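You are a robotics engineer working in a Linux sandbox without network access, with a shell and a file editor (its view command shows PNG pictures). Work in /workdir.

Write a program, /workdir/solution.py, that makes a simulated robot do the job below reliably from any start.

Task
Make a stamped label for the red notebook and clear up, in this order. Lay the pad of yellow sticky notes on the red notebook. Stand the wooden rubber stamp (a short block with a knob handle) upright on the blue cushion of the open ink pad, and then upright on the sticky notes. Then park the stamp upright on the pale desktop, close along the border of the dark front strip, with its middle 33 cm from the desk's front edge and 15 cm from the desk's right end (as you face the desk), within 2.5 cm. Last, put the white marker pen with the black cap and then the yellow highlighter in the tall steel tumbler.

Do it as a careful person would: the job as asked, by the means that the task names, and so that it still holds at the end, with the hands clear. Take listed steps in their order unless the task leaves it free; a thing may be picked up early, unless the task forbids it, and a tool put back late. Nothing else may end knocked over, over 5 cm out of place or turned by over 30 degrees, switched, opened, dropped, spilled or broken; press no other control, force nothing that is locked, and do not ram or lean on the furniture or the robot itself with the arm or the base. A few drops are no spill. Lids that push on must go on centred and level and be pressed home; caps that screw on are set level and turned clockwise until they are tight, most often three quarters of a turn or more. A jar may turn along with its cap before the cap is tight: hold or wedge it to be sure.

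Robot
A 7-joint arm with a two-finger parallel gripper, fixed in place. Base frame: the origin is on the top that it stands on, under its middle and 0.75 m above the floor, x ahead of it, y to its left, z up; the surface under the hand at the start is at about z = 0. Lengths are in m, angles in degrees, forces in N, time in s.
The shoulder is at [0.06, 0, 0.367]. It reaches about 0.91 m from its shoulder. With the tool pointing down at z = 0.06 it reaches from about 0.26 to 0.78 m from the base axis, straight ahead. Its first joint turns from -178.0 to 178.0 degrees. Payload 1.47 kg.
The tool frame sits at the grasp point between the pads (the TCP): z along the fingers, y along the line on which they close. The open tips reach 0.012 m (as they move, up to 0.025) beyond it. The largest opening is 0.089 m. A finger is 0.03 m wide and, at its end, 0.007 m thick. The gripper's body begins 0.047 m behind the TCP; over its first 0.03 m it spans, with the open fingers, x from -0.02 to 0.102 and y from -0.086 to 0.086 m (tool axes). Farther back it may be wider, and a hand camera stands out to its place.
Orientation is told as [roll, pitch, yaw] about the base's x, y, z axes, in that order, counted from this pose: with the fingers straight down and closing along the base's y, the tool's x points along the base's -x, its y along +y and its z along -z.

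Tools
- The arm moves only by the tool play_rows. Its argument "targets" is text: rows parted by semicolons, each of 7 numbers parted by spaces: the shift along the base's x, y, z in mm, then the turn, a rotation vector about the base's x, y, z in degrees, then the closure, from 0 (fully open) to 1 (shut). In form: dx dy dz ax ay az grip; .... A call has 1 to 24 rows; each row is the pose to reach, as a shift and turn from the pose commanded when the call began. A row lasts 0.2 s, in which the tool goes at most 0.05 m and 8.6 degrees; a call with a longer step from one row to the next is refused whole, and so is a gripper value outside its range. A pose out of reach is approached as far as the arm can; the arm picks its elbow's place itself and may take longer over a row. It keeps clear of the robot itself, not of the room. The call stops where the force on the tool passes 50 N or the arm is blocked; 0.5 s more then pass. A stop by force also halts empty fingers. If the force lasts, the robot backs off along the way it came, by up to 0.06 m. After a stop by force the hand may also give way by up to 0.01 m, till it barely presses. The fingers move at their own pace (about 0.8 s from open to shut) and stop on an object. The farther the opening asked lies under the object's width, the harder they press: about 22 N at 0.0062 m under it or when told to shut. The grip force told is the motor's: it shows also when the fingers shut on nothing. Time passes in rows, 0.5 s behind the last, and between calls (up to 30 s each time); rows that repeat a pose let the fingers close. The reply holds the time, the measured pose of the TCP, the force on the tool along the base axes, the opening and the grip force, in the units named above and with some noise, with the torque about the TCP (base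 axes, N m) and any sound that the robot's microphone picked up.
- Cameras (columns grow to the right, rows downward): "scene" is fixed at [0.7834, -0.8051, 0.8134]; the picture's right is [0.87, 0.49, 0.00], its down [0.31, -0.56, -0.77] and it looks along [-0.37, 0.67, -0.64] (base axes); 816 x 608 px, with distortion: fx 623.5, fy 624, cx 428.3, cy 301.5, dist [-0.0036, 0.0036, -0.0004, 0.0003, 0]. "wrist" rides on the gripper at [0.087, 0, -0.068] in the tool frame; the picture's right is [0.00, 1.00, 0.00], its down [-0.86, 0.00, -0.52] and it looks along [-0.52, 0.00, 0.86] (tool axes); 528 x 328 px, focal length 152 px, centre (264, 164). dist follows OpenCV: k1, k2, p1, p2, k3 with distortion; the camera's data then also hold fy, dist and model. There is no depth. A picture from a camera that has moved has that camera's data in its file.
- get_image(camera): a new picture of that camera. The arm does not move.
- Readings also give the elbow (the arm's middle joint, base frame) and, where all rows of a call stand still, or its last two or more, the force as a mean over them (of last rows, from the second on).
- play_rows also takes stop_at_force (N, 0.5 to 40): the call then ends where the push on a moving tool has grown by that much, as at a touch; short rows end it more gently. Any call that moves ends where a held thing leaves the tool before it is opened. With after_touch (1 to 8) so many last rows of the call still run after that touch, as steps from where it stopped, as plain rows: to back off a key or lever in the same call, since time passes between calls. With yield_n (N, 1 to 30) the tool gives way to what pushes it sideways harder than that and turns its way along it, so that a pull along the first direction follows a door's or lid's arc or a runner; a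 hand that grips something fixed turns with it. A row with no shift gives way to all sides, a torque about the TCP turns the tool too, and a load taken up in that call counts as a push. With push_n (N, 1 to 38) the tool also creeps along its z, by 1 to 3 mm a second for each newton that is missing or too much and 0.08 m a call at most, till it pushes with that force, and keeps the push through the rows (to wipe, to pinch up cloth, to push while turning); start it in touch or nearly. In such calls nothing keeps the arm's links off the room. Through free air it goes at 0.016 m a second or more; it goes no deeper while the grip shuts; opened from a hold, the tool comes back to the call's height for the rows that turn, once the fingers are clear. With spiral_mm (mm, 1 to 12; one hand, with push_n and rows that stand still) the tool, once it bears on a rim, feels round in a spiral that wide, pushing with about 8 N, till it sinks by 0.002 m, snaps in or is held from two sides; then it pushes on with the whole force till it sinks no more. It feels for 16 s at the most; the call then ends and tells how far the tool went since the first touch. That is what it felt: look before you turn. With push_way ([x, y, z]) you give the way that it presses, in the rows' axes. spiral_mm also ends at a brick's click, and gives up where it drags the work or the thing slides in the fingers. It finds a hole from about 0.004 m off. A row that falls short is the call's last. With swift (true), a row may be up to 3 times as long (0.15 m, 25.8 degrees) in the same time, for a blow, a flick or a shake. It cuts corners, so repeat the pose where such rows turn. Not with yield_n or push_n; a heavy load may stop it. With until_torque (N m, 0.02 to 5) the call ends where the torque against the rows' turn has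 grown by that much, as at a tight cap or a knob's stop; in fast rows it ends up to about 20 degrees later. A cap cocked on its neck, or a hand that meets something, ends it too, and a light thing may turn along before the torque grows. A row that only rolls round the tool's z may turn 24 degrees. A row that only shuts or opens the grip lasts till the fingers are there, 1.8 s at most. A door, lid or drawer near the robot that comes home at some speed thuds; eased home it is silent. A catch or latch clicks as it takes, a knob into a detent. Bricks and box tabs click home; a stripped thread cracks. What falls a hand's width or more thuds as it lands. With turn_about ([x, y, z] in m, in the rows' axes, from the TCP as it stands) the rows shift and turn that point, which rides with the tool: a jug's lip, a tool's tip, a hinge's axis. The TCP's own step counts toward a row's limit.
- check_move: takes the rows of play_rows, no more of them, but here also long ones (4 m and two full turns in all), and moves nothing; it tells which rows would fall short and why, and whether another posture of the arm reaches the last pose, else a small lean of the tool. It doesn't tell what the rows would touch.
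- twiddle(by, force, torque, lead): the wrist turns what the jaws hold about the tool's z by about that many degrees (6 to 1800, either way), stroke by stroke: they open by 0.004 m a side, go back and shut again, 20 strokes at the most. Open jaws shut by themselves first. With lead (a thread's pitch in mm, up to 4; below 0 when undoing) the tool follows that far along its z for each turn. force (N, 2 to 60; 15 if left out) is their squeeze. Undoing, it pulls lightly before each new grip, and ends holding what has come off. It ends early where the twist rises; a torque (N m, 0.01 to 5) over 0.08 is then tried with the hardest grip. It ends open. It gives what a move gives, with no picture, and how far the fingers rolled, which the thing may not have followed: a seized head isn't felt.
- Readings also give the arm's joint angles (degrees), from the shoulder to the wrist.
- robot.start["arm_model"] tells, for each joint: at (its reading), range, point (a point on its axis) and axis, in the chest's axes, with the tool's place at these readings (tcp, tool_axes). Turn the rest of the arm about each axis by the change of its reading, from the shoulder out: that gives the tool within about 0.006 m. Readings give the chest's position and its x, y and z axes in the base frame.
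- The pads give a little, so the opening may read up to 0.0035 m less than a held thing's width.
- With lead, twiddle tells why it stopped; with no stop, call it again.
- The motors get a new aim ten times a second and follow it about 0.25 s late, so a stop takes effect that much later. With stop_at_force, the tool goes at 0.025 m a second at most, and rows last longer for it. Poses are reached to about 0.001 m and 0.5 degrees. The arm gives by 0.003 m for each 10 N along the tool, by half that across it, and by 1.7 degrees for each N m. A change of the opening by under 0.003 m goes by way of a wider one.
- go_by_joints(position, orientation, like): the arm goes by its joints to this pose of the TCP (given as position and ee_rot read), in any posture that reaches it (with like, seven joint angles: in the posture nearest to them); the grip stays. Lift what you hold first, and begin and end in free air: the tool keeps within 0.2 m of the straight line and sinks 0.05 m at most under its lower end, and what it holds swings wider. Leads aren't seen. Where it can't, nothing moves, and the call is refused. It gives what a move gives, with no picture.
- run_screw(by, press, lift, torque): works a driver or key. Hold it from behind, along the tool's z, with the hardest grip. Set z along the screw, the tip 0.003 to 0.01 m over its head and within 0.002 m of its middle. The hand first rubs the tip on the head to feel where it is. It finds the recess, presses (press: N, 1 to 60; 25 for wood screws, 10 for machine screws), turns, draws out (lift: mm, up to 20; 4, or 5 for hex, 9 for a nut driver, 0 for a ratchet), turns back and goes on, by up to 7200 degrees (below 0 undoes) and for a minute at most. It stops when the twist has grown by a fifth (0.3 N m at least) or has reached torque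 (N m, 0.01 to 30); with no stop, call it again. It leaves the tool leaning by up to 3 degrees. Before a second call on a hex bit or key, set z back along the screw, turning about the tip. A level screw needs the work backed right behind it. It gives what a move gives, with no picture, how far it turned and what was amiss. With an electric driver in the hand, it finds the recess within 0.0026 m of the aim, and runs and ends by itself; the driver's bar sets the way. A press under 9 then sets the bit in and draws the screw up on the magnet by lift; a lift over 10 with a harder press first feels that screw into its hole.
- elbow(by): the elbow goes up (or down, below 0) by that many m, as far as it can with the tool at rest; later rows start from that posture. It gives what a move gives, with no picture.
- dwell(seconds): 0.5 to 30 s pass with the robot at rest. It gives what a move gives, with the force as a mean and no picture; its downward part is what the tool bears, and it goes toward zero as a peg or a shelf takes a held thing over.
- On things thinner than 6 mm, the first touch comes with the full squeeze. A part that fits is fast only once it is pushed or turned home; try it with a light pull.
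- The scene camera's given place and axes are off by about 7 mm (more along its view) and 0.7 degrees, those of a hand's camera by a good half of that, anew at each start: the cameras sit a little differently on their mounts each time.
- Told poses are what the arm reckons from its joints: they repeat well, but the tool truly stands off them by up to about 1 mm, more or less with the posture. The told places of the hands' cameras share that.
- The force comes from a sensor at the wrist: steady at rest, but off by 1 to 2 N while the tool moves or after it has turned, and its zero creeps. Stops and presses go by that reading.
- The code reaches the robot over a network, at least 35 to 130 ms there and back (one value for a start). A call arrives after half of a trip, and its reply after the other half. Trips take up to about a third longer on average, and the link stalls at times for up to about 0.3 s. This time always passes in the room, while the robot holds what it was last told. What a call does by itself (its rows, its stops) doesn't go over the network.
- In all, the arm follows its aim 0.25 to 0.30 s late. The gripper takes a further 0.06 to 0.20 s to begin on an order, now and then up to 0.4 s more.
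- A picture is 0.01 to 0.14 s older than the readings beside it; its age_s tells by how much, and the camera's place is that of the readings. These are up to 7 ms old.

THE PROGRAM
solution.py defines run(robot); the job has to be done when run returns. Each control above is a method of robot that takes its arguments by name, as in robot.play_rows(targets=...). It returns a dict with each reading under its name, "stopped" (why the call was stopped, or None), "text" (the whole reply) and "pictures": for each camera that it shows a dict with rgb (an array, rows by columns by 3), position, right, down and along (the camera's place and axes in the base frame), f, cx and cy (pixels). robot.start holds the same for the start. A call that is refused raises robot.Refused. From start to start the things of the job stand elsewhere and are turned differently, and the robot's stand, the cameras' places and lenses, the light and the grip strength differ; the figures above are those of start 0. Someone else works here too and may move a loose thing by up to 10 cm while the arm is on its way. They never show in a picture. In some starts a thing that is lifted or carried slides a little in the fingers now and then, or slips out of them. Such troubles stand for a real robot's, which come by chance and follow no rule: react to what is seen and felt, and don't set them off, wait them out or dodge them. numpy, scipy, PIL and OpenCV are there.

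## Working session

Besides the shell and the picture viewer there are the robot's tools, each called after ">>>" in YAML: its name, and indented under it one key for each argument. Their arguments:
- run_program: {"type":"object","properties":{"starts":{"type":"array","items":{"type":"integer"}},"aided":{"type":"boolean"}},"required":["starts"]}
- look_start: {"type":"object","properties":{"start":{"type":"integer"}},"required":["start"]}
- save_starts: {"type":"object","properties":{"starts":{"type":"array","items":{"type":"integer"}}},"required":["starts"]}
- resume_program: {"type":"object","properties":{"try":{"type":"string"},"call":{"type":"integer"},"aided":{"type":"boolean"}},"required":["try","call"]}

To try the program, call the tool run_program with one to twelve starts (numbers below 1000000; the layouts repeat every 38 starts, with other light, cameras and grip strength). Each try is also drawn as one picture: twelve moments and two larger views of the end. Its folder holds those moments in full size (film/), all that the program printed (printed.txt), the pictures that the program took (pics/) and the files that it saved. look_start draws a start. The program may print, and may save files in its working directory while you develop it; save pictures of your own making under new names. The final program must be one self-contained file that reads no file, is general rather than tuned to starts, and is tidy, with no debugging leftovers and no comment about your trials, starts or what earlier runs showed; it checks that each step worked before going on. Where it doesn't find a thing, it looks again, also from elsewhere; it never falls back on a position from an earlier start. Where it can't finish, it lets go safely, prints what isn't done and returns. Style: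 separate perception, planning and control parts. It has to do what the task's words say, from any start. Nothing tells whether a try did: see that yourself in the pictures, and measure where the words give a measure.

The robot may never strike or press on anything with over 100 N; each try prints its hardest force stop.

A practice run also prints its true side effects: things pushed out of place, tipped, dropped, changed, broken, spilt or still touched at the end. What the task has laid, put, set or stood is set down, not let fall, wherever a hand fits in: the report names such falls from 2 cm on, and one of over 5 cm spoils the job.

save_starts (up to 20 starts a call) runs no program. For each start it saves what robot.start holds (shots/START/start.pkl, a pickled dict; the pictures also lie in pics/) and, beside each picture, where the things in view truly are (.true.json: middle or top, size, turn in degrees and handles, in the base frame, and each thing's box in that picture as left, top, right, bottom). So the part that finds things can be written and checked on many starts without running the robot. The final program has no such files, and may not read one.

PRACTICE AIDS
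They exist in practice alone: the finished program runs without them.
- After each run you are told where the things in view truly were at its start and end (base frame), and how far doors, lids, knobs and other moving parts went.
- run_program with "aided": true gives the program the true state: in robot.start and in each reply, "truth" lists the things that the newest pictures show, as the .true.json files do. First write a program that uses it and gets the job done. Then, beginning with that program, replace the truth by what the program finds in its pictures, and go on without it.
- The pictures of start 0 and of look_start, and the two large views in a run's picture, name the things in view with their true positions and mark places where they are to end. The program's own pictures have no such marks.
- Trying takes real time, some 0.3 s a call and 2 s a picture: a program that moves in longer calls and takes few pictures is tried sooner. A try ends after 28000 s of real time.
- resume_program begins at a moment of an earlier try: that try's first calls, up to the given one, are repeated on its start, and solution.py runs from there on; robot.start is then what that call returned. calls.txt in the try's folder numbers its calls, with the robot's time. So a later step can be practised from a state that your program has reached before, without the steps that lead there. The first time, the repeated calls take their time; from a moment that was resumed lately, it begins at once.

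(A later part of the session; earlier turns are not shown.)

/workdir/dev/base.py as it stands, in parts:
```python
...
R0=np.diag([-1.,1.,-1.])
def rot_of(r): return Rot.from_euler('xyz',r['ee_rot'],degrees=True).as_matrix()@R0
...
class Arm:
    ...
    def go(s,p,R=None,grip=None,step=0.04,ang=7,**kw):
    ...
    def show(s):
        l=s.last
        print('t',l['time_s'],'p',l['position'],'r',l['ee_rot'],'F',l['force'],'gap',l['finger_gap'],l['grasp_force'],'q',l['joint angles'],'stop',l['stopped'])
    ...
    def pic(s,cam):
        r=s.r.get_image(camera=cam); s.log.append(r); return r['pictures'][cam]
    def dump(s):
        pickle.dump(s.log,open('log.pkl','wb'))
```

View /workdir/runs/004_start0/film.png

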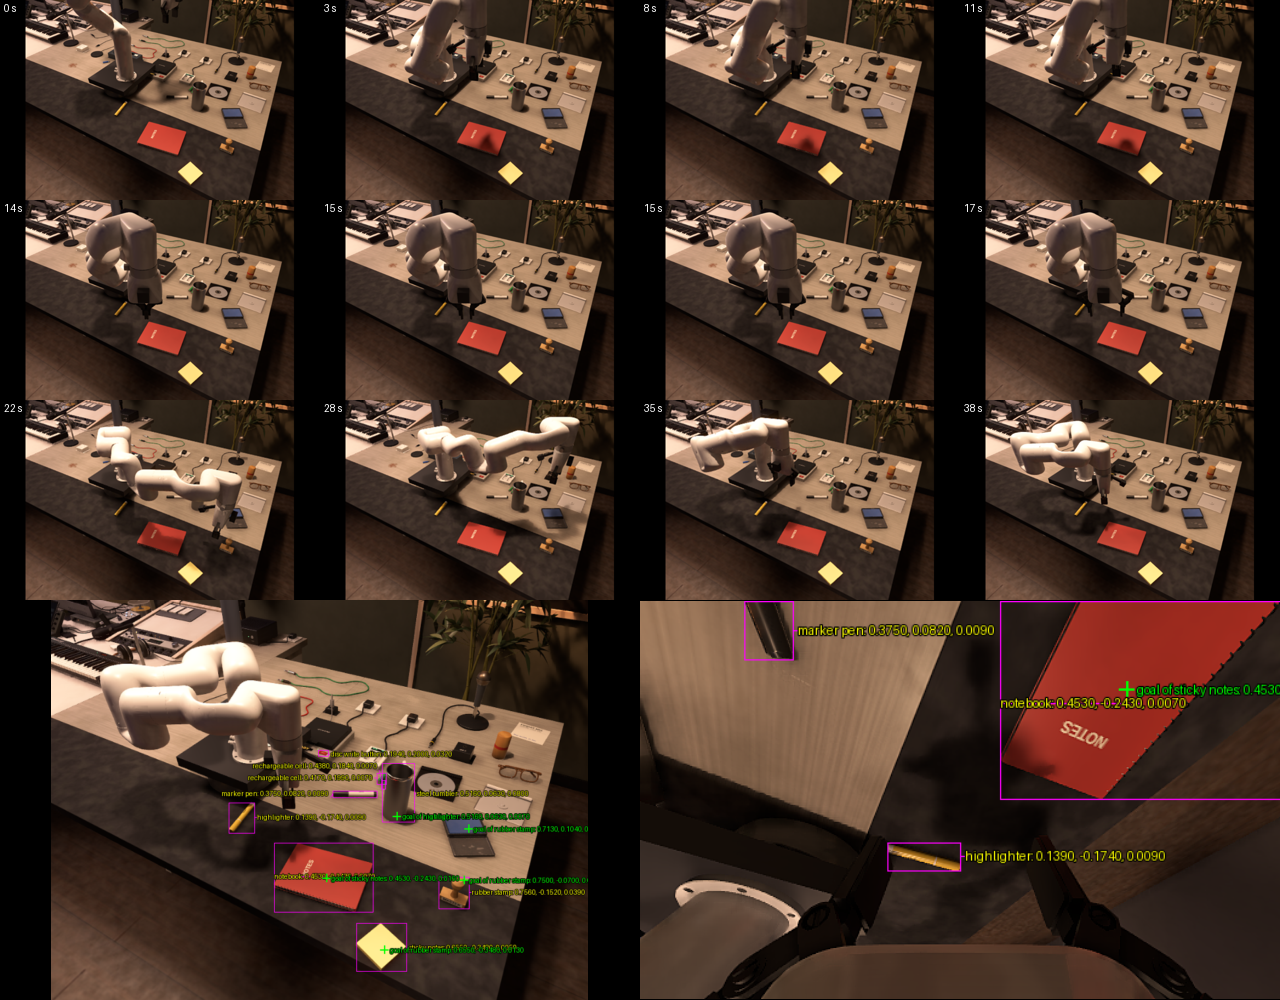

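```bash
cd /workdir; cat > dev/mont.py <<'E'
import sys,cv2,numpy as np
# usage: mont.py out cols scale files...
out,cols,sc=sys.argv[1],int(sys.argv[2]),float(sys.argv[3])
ims=[]
for f in sys.argv[4:]:
    crop=None
    if '@' in f: f,c=f.split('@'); crop=[int(v) for v in c.split(',')]
    m=cv2.imread(f)
    if crop: m=m[crop[1]:crop[3],crop[0]:crop[2]]
    m=(255*(m/255.)**0.7).astype(np.uint8)
    m=cv2.resize(m,None,fx=sc,fy=sc,interpolation=cv2.INTER_CUBIC if sc>1 else cv2.INTER_AREA)
    cv2.putText(m,f.split('/')[-1][:9],(4,14),0,.45,(0,255,0),1); ims.append(m)
h=max(i.shape[0] for i in ims); w=max(i.shape[1] for i in ims)
rows=-(-len(ims)//cols); M=np.zeros((rows*h,cols*w,3),np.uint8)
for k,m in enumerate(ims): M[k//cols*h:k//cols*h+m.shape[0],k%cols*w:k%cols*w+m.shape[1]]=m
cv2.imwrite(out,M)
E
P=runs/004_start0/pics
python3 dev/mont.py dev/v.jpg 2 2 $P/017_scene.png@150,0,480,300 $P/019_scene.png@220,60,550,380 $P/021_scene.png@220,60,550,380 $P/023_scene.png@220,60,550,380
python3 dev/mont.py dev/v2.jpg 3 1 $P/003_wrist.png $P/005_wrist.png $P/014_wrist.png $P/016_wrist.png $P/029_wrist.png $P/031_wrist.png $P/033_wrist.png $P/037_wrist.png $P/042_wrist.png
```

```text
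(no output)
```

View /workdir/dev/v.jpg

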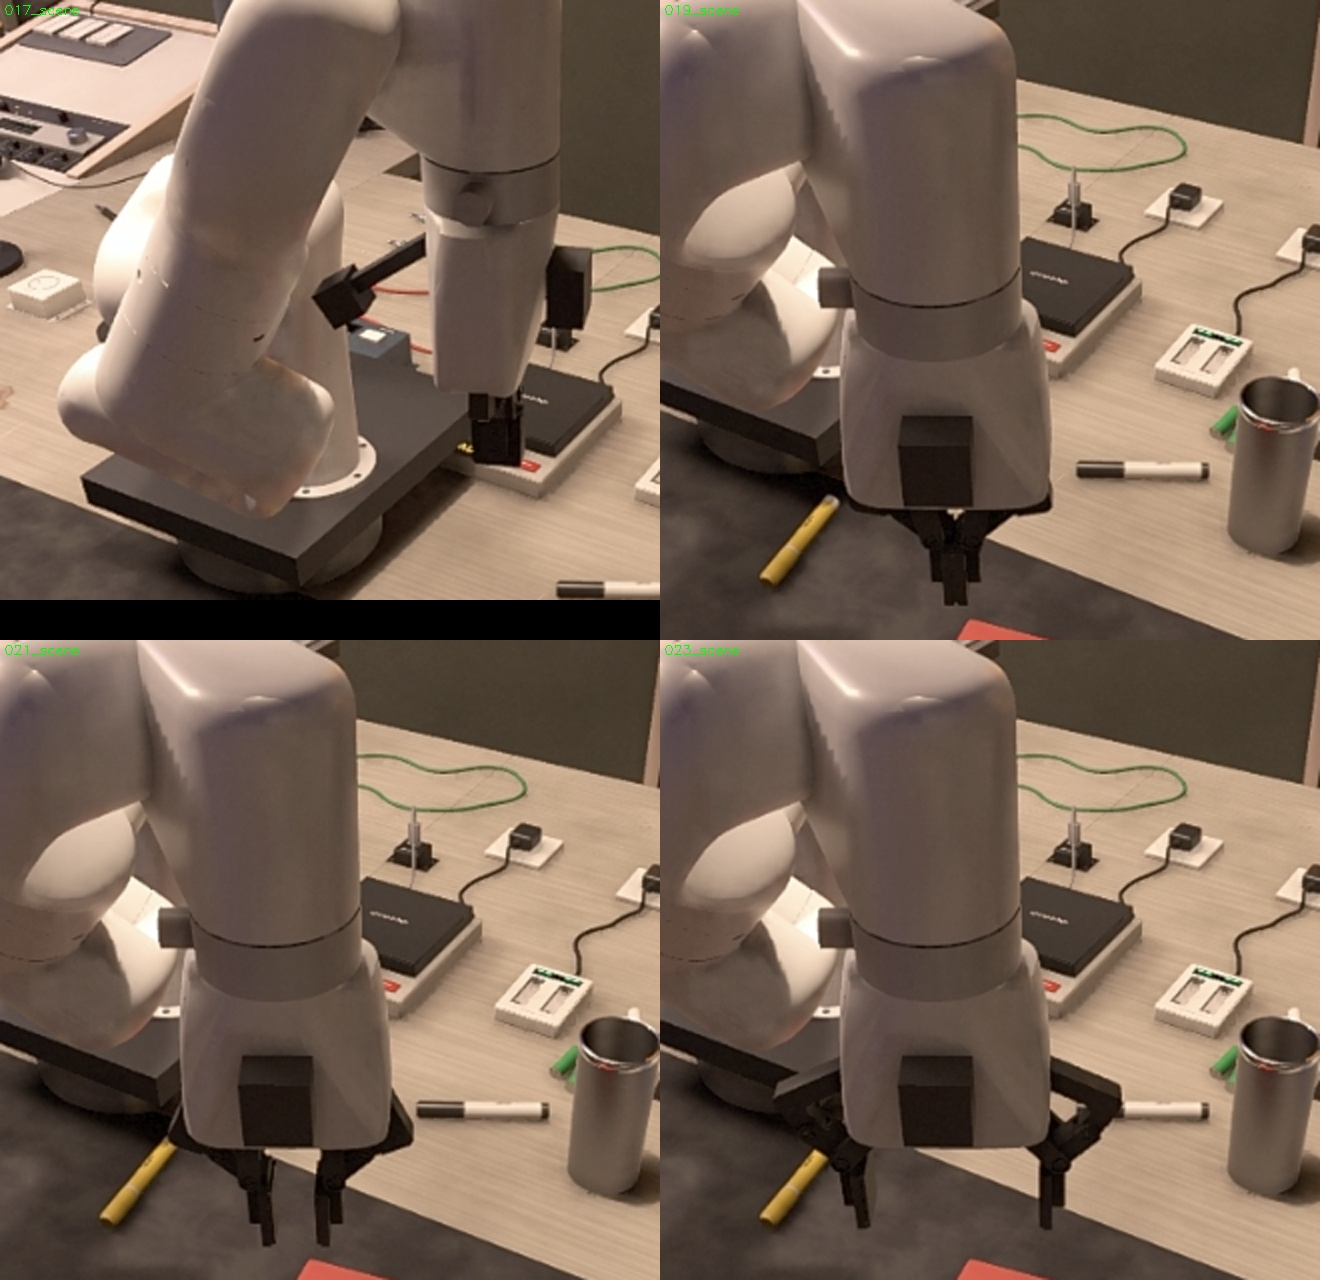

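View /workdir/dev/v2.jpg

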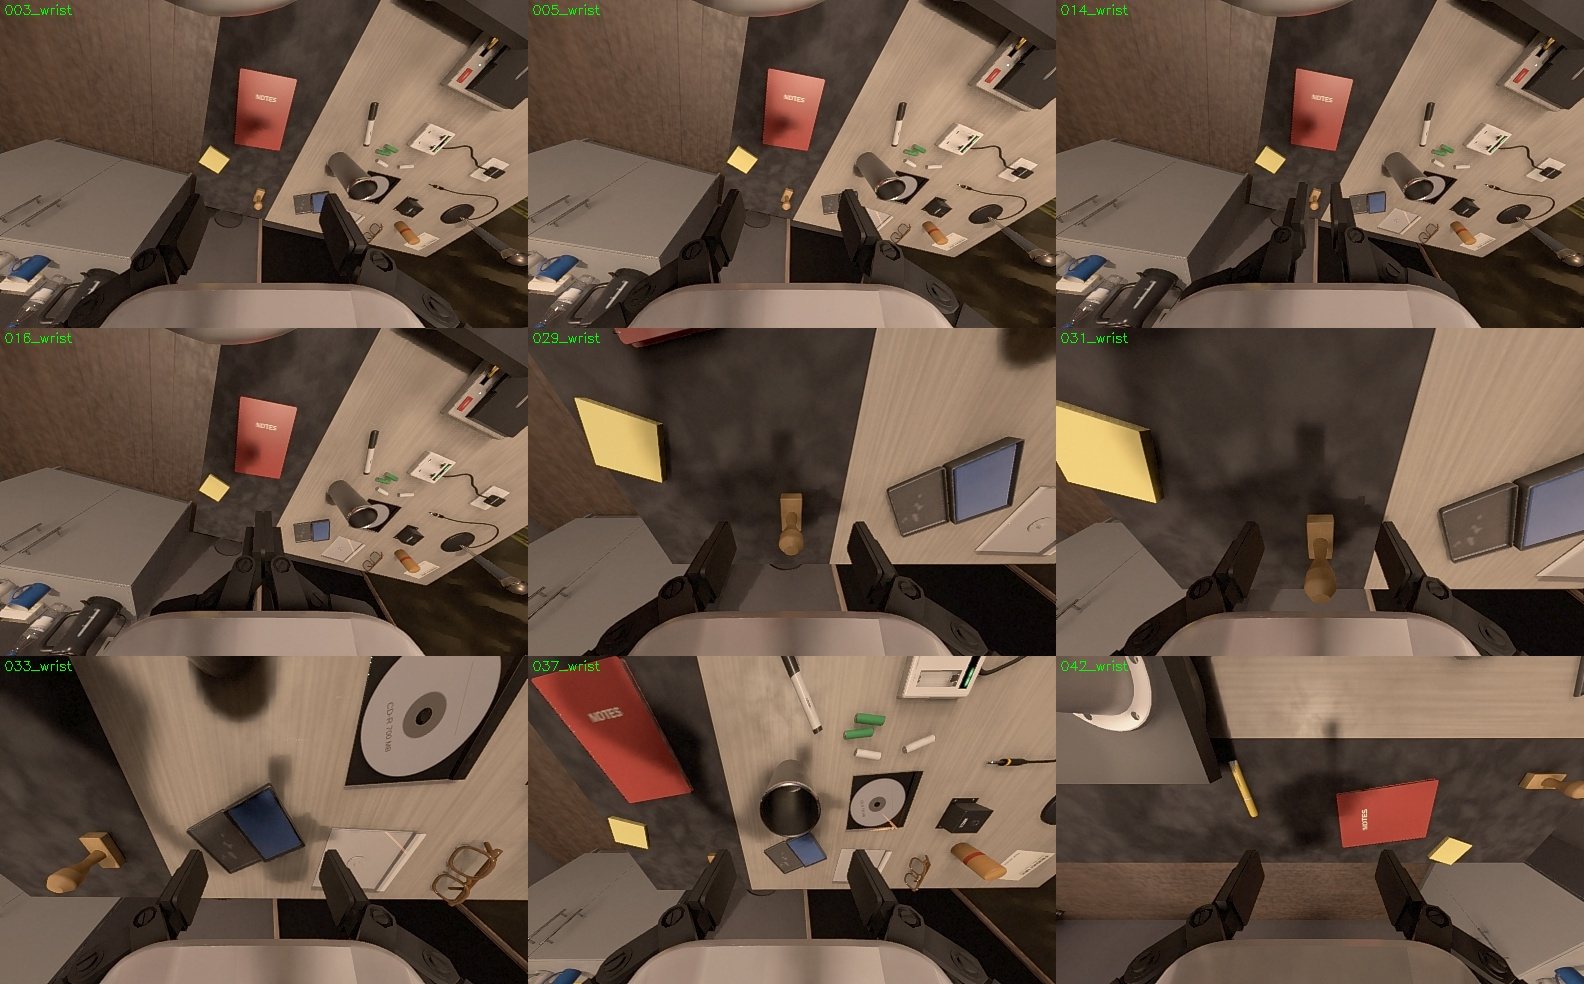

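```bash
cd /workdir; cat > dev/kin0.py <<'E'
import numpy as np
def Rz(a):
    c,s=np.cos(a),np.sin(a); return np.array([[c,-s,0],[s,c,0],[0,0,1.]])
def Rx(a):
    c,s=np.cos(a),np.sin(a); return np.array([[1.,0,0],[0,c,-s],[0,s,c]])
H=np.pi/2
CH=[((0.06,0,0.3671),0),((0,0,0),-H),((0,-0.293,0),H),((0.0525,0,0),H),((0.0775,-0.3425,0),H),((0,0,0),H),((0.076,0.097,0),-H)]
def fk(qd):
    R=np.eye(3);p=np.zeros(3);F=[]
    for (o,a),q in zip(CH,np.radians(qd)):
        p=p+R@np.array(o);R=R@Rx(a)@Rz(q);F.append((p,R))
    F.append((p+R[:,2]*0.15,R));return F
def ik(p,R,q0,n=200):
    from scipy.spatial.transform import Rotation as Rot
    q=np.array(q0,float)
    for _ in range(n):
        F=fk(q);P,Q=F[-1]
        e=np.r_[p-P,0.3*Rot.from_matrix(R@Q.T).as_rotvec()]
        if np.linalg.norm(e)<1e-5:break
        J=np.array([np.r_[np.cross(r[:,2],P-o),0.3*r[:,2]] for o,r in F[:7]]).T
        d=J.T@np.linalg.solve(J@J.T+1e-4*np.eye(6),e); d*=min(1,0.2/np.abs(d).max())
        q+=np.degrees(d)
    return q,np.linalg.norm(e)
E
python3 - <<'E'
import sys; sys.path.insert(0,'/workdir/dev')
from kin0 import *; from base import *
for s in range(0,38,4):
    d=pickle.load(open(f'/workdir/shots/{s}/start.pkl','rb'))
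    F=fk(d['arm_model']['at']); print(np.round((F[-1][0]-d['position'])*1000,1), np.round(Rot.from_matrix(F[-1][1]@rot_of(d).T).as_rotvec(degrees=True),2), np.round((F[3][0]-d['elbow'])*1000,1), d['arm_model']['range']==[[-175.0, 175.0], [-116.0, 118.0], [-175.0, 175.0], [-3.0, 181.0], [-175.0, 175.0], [-95.0, 178.0], [-175.0, 175.0]])
E
cat > dev/e2.py <<'E'
def joints(a,p,R,seed):
    q,e=ik(np.array(p,float),R,seed)
    rr=Rot.from_matrix(R@R0).as_euler('xyz',degrees=True)
    t0=a.last['time_s']
    try:
        a.last=a.r.go_by_joints(position=[float(v) for v in p],orientation=[float(v) for v in rr],like=[float(v) for v in q])
        print('want',np.round(q,1),e); a.show()
    except a.r.Refused as ex: print('refused',ex)
def tool(az,tilt,flip=False):
    R=Rz(np.radians(az))@Rot.from_euler('y',-tilt,degrees=True).as_matrix()@np.diag([1.,-1,-1])
    return R@np.diag([-1.,-1,1]) if flip else R
def run(robot):
    a=Arm(robot)
    joints(a,[0.5,-0.15,0.35],tool(0,0),[-20,0,0,80,0,80,-20]); print(a.last['text']); a.pic('wrist'); a.pic('scene')
    a.go([0.6,-0.15,0.2],tool(0,20)); a.pic('wrist')
    a.go([0.66,-0.152,0.09],tool(0,50)); a.pic('wrist'); a.pic('scene')
    a.go([0.70,-0.152,0.05],tool(0,65)); a.pic('wrist'); a.pic('scene')
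    a.go([0.66,-0.152,0.25],tool(0,20))
    joints(a,[0.66,-0.152,0.25],tool(0,20,True),[-20,30,0,120,0,60,160])
    a.go([0.70,-0.152,0.12],tool(0,15,True)); a.pic('wrist')
    a.go([0.74,-0.152,0.11],tool(0,15,True)); a.pic('wrist'); 
    a.go([0.6,-0.152,0.3],tool(0,0,True))
    joints(a,[0.6,-0.2,0.3],tool(90,0,True),[-20,30,0,120,0,60,70])
    a.go([0.74,-0.21,0.14],tool(90,0,True)); a.pic('wrist')
    a.go([0.74,-0.21,0.09],tool(70,15,True)); a.pic('wrist')
    a.go([0.6,-0.2,0.3],tool(0,0)); 
    a.go([0.35,-0.2,0.3],tool(0,0)); a.pic('wrist'); a.pic('scene')
    a.go([0.30,-0.05,0.25],tool(0,0)); a.pic('wrist')
    a.go([0.30,-0.05,0.08],tool(0,0)); a.pic('wrist'); a.pic('scene')
    a.go([0.34,0.03,0.06],tool(-30,0)); a.pic('wrist')
    a.go([0.30,-0.05,0.25],tool(0,0))
    a.go([0.22,-0.27,0.15],tool(-60,0)); a.pic('wrist')
    a.go([0.17,-0.25,0.06],tool(-70,0)); a.pic('wrist'); a.pic('scene')
    a.go([0.35,-0.2,0.3],tool(0,0));
    a.go([0.35,0.15,0.3],tool(20,0)); a.pic('wrist')
    a.go([0.5,0.063,0.25],tool(0,0));
    a.go([0.45,0.063,0.19],tool(0,0)); a.pic('wrist')
    a.go([0.5,0.063,0.19],tool(0,15)); a.pic('wrist')
    a.go([0.5,0.063,0.3],tool(0,0));
    a.go([0.68,0.08,0.1],tool(0,0)); a.pic('wrist')
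    a.go([0.68,0.08,0.3],tool(0,0))
    # profile of the hand
    a.go([0.55,-0.42,0.38],tool(-60,0))
    a.go([0.6,-0.5,0.50],tool(29,40)); a.pic('scene')
    a.dump()
E
cat dev/base.py dev/kin0.py dev/e2.py > solution.py
```

```text
[ -42.9 -205.6  479.9] [ 51.38 -51.47 -17.46] [-0.4 -0.3  0.6] True
[-16.7 -45.  556.3] [ 45.14 -51.84  -2.8 ] [-0.3  0.5 -0.3] True
[  55.8 -165.3  223.5] [ 26.27 -24.18 -24.44] [ 0.1 -0.2 -0.3] True
[ 28.2 -34.6 309.1] [-31.55 -21.24   0.54] [ 0.4  0.4 -0.3] True
[ 34.4  27.1 486.5] [ 34.52 -45.49   0.11] [-0.1  0.6 -0.1] True
[116.1 190.2 292.4] [-34.45 -24.94  29.98] [ 0.3 -0.3  0.1] True
[  9.7  -0.  429.1] [-46.29 -26.19   1.03] [ 0.1 -0.5 -0.1] True
[-93.3 123.5 619.3] [-25.96 -76.45  11.32] [ 0.2  0.2 -0.1] True
[ 28.  -98.2 425.8] [ 36.26 -42.45 -12.17] [ 0.4 -0.4 -0.2] True
[-57.9 -48.5 622. ] [ 67.14 -37.71   3.36] [-0.  -0.  -0.3] True
```

>>> run_program:
  starts: [0]

```text
start 0: the program ran to its end; ended at 68 s after 55 calls; force stops 0; side effects: none; picture: runs/005_start0/film.png
truly, at the start (base frame, m): sticky notes middle [0.655, -0.348, 0.005], turned 160.0 degrees; notebook middle [0.453, -0.243, 0.007], turned 99.0 degrees; rubber stamp middle [0.756, -0.152, 0.039], turned 0.0 degrees; ink pad top [0.713, 0.104, 0.014], turned -150.0 degrees; marker pen middle [0.375, 0.082, 0.009], turned -151.0 degrees; steel tumbler middle [0.516, 0.063, 0.08], turned 106.0 degrees; highlighter middle [0.139, -0.174, 0.009], turned -82.0 degrees
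truly, at the end (base frame, m): sticky notes middle [0.655, -0.348, 0.005], turned 160.0 degrees; notebook middle [0.453, -0.243, 0.007], turned 99.0 degrees; rubber stamp middle [0.756, -0.152, 0.039], turned 0.0 degrees; ink pad top [0.713, 0.104, 0.014], turned -150.0 degrees; marker pen middle [0.375, 0.082, 0.009], turned -151.0 degrees; steel tumbler middle [0.516, 0.063, 0.08], turned 106.0 degrees; highlighter middle [0.139, -0.174, 0.009], turned -82.0 degrees
truly, parts that move: black disc case lid turns from 0 (shut) to 170 (open) degrees: -0 at the start, -0 to -0 on the way, -0 at the end; white disc case lid turns from 0 (shut) to 170 (open) degrees: -0 at the start, -0 to -0 on the way, -0 at the end; disc write button slides from 0 (shut) to 2 (open) mm: -0 at the start, -0 to -0 on the way, -0 at the end; left charger spring contact slides from 0 (shut) to 4 (open) mm: -0 at the start, -0 to -0 on the way, -0 at the end; disc writer lid turns from 0 (shut) to 100 (open) degrees: -0 at the start, -0 to -0 on the way, -0 at the end; right charger spring contact slides from 0 (shut) to 4 (open) mm: -0 at the start, -0 to -0 on the way, -0 at the end
 stop None
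t 33.4 p [0.35, -0.1996, 0.2994] r [0.1, -0.1, -179.9] F [0.4, -0.2, -0.7] gap 0.0888 0.0 q [-41.9, -21.2, 6.9, 142.6, 2.7, 58.6, -37.0] stop None
t 35.2 p [0.2996, -0.0509, 0.2497] r [-0.1, -0.1, 179.6] F [0.1, 0.0, -0.6] gap 0.0888 0.0 q [-29.0, -44.3, 17.6, 165.2, 14.4, 58.7, -23.5] stop None
t 37.0 p [0.3001, -0.0495, 0.0811] r [-0.1, -0.2, -179.9] F [0.8, 0.1, -0.7] gap 0.0888 0.0 q [-37.1, 0.4, 25.0, 173.1, -1.2, 6.8, -11.0] stop None
t 38.9 p [0.3403, 0.03, 0.0595] r [0.1, 0.0, 150.1] F [0.2, -0.1, -0.5] gap 0.0888 0.1 q [-6.3, 11.8, 6.7, 164.7, -21.2, 3.9, 51.4] stop None
t 40.8 p [0.3001, -0.0504, 0.2502] r [-0.2, 0.6, -179.8] F [0.2, -0.2, -0.3] gap 0.0888 0.0 q [-21.7, -43.9, 10.0, 165.9, 8.6, 57.3, -19.3] stop None
t 43.4 p [0.2198, -0.2696, 0.1495] r [0.1, -0.6, 119.7] F [0.3, 0.1, -0.6] gap 0.0888 0.0 q [-55.7, -7.8, -3.8, 160.1, -1.2, 28.3, 1.9] stop None
t 44.7 p [0.1698, -0.2495, 0.0606] r [-0.1, -0.1, 110.2] F [-0.2, 0.4, -0.5] gap 0.0888 0.0 q [-62.0, 10.3, -1.9, 167.0, 9.0, 2.9, -3.0] stop None
t 48.4 p [0.3502, -0.2005, 0.2995] r [0.2, 0.2, 179.9] F [0.1, -0.1, -0.7] gap 0.0888 0.0 q [-37.5, -21.2, 2.7, 142.7, 1.1, 58.2, -35.4] stop None
t 51.6 p [0.3508, 0.1496, 0.3003] r [-0.3, -0.2, -160.1] F [0.1, -0.1, -0.6] gap 0.0888 0.1 q [-11.7, -32.4, 35.0, 145.9, 20.4, 63.4, -10.5] stop None
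t 53.4 p [0.4999, 0.0617, 0.2499] r [0.2, 0.0, -179.8] F [0.4, -0.2, -0.6] gap 0.0888 0.1 q [-28.5, 1.1, 36.7, 129.4, -1.2, 49.8, 8.7] stop None
t 54.6 p [0.45, 0.0638, 0.1897] r [0.0, 0.0, 179.8] F [0.1, 0.0, -0.7] gap 0.0888 0.1 q [-27.3, -0.9, 36.7, 143.1, 1.0, 37.6, 8.8] stop None
t 55.9 p [0.4994, 0.0634, 0.1898] r [0.1, 14.9, 180.0] F [0.2, 0.0, -1.1] gap 0.0888 0.0 q [-27.4, 2.0, 35.3, 146.2, -10.5, 17.8, 17.4] stop None
t 57.2 p [0.4995, 0.063, 0.3003] r [-0.1, 0.5, 180.0] F [0.0, -0.1, -0.8] gap 0.0888 0.0 q [-26.8, -4.3, 34.3, 125.6, 2.9, 57.4, 5.9] stop None
t 59.3 p [0.6812, 0.0801, 0.1001] r [-0.1, -0.1, 180.0] F [0.8, 0.1, -0.5] gap 0.0888 0.1 q [-12.5, 50.6, 25.8, 86.0, -26.1, 49.6, 22.2] stop None
t 61.0 p [0.6791, 0.0798, 0.3] r [-0.1, -0.1, 180.0] F [0.2, 0.4, -0.8] gap 0.0888 0.1 q [-15.2, 35.8, 32.4, 76.8, -19.1, 72.8, 17.9] stop None
t 64.5 p [0.5505, -0.4197, 0.3799] r [-0.1, 0.0, 120.1] F [0.4, 0.1, -0.5] gap 0.0888 0.0 q [-46.5, 39.1, 11.1, 53.5, -6.9, 88.0, 22.3] stop None
t 67.5 p [0.5861, -0.4778, 0.466] r [-7.0, 29.3, -179.2] F [0.4, -0.2, -1.0] gap 0.0888 0.0 q [-58.2, 53.2, 29.4, 24.9, 2.0, 88.8, -45.5] stop None
```

```bash
cd /workdir; python3 - <<'E'
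import sys; sys.path.insert(0,'/workdir/dev')
from kin0 import *; from base import *
from scipy.optimize import least_squares
D=[pickle.load(open(f'/workdir/shots/{s}/start.pkl','rb')) for s in range(38)]
import itertools
best=[]
for sg in itertools.product([1,-1],repeat=4):
    S=np.r_[1,1,1,sg]
    def f(o):
        r=[]
        for d in D[:12]:
            F=fk(S*np.array(d['arm_model']['at'])+np.r_[0,0,0,o]); r+=list(F[-1][0]-d['position'])+list(0.3*(F[-1][1]-rot_of(d)).ravel())
        return r
    for o0 in ([0,0,0,0],[180,0,0,0]):
        r=least_squares(f,o0,max_nfev=30); best.append((r.cost,sg,np.round(r.x,2)))
best.sort(key=lambda b:b[0]); print(best[:3])
E
head -c 2500 runs/005_start0/printed.txt
```

```text
[(np.float64(9.239273323277311e-07), (-1, 1, 1, 1), array([ 1.8001e+02, -1.0000e-02,  0.0000e+00,  1.0000e-02])), (np.float64(9.239273333727738e-07), (-1, 1, 1, 1), array([ 1.8001e+02, -1.0000e-02,  3.6000e+02,  1.0000e-02])), (np.float64(0.24804502970866593), (-1, 1, -1, 1), array([ 1.8287e+02, -2.0000e-02,  1.8111e+02,  2.2000e-01]))]
want [-19.4  -1.7   0.6  64.9   0.   66.7 -18.8] 3.3745250476879677e-06
t 3.1 p [0.5, -0.1505, 0.35] r [-0.2, -0.2, -180.0] F [0.1, 0.1, -0.5] gap 0.0888 0.0 q [-14.8, -1.5, -4.1, 114.8, 0.0, 67.0, -18.9] stop None
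time_s: 3.1
position: [0.5, -0.1505, 0.35]
ee_rot: [-0.2, -0.2, -180.0]
force: [0.1, 0.1, -0.5]
wrist_torque: [0.02, 0.29, -0.01]
finger_gap: 0.0888
grasp_force: 0.0
joint angles: [-14.8, -1.5, -4.1, 114.8, 0.0, 67.0, -18.9]
elbow: [0.1017, -0.015, 0.661]
chest position: [-0.0, -0.0, 0.3671]
chest axes: [[1.0, -0.0001, 0.0], [0.0001, 1.0, 0.0], [0.0, 0.0, 1.0]]
t 5.0 p [0.5991, -0.1497, 0.2] r [0.0, 19.9, 179.7] F [-0.1, 0.1, -1.2] gap 0.0888 0.0 q [-19.2, 17.2, 3.4, 124.9, 13.4, 19.2, -27.8] stop None
t 6.8 p [0.6608, -0.1522, 0.0902] r [0.4, 50.3, -179.7] F [0.1, -0.5, -1.0] gap 0.0888 0.0 q [-56.2, 60.7, 44.0, 122.3, 7.4, -36.1, -53.0] stop None
t 8.3 p [0.7009, -0.1521, 0.051] r [0.5, 64.9, -179.6] F [0.3, -0.4, -0.7] gap 0.0888 0.1 q [-57.9, 84.3, 45.8, 107.7, -16.1, -45.4, -52.6] stop None
t 10.7 p [0.6587, -0.1516, 0.2492] r [-0.3, 20.0, -180.0] F [0.3, -0.1, -0.8] gap 0.0888 0.0 q [-11.0, 21.3, -4.6, 109.3, 13.9, 30.9, -25.9] stop None
want [-19.3  21.3   4.4  70.8   7.2  30.4 158.9] 9.299358289165774e-08
t 14.8 p [0.6604, -0.152, 0.2501] r [-0.2, -20.2, -0.1] F [0.1, 0.0, 0.1] gap 0.0888 0.0 q [11.6, 24.2, -29.2, 108.1, 29.6, 33.8, 144.3] stop None
t 16.4 p [0.6994, -0.1521, 0.1197] r [0.0, -15.0, -0.1] F [0.0, 0.2, 0.0] gap 0.0888 0.0 q [5.3, 46.0, -22.5, 94.0, 36.1, 32.0, 142.2] stop None
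t 17.6 p [0.74, -0.1513, 0.1098] r [0.0, -14.8, 0.4] F [0.2, 0.1, 0.3] gap 0.0888 0.0 q [3.6, 54.0, -22.4, 81.0, 34.9, 36.9, 145.6] stop None
t 19.7 p [0.6, -0.153, 0.3008] r [0.2, 0.0, -0.1] F [0.3, -0.1, 0.4] gap 0.0888 0.0 q [15.7, 22.6, -37.3, 96.9, 15.0, 65.6, 154.3] stop None
want [-20.3  21.5  -0.1  86.7   0.   65.2  69.7] 1.6099505188471506e-06
t 22.2 p [0.5997, -0.1996, 0.3001] r [0.1, 0.1, 90.0] F [0.3, 0.0, -0.2] gap 0.0888 0.0 q [-15.1, 21.6, -6.1, 93.3, 2.4, 65.2, 68.1] stop None
t 24.9 p [0.7406, -0.2106, 0.1408] r [0.1, 0.1, 89.9] F [0.0, -0.2, -0.5] gap 0.0888 0.1 q [-15.2, 66.1, -4.7, 45.0, 4.5, 69.1, 71.3] stop None
t 27.3 p [0.7402, -0.2098, 0.0892] r [-0.3, -15.1, 70.0] F [0.2, 0.1, -0.3] gap 0.0888 0.0 q [-21.7, 70.7, 0.4, 45.8, 16.3, 64.5, 81.2] stop None
t 31.4 p [0.5996, -0.1998, 0.3003] r [0.2, 0.2, -179.8] F [0.2, -0.1, -0.4] gap 0.0888 0.1 q [-30.7, 21.7, 12.4, 93.6, -5.2, 65.0, -17.2] stop None
t 33.4 p [0.35, -0.1996, 0.2
```

```bash
cd /workdir; sed -i 's/    R=np.eye(3);p=np.zeros(3);F=\[\]/    R=np.eye(3);p=np.zeros(3);F=[];qd=np.array(qd,float);qd[3]=180-qd[3]/; s/        q+=np.degrees(d)/        d[3]*=-1; q+=np.degrees(d)/' dev/kin0.py; P=runs/005_start0/pics; ls $P/*.png | xargs -n1 basename | tr '\n' ' '; W=$(ls $P/*wrist.png | tail -n +2); python3 dev/mont.py dev/v2.jpg 3 1.0 $W; S=$(ls $P/*scene.png | tail -n +2); python3 dev/mont.py dev/v.jpg 3 0.7 $S
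```

```text
000_scene.png 000_wrist.png 002_wrist.png 003_scene.png 005_wrist.png 007_wrist.png 008_scene.png 010_wrist.png 011_scene.png 016_wrist.png 018_wrist.png 023_wrist.png 026_wrist.png 030_wrist.png 031_scene.png 033_wrist.png 035_wrist.png 036_scene.png 038_wrist.png 042_wrist.png 044_wrist.png 045_scene.png 049_wrist.png 052_wrist.png 054_wrist.png 058_wrist.png 063_scene.png 
```

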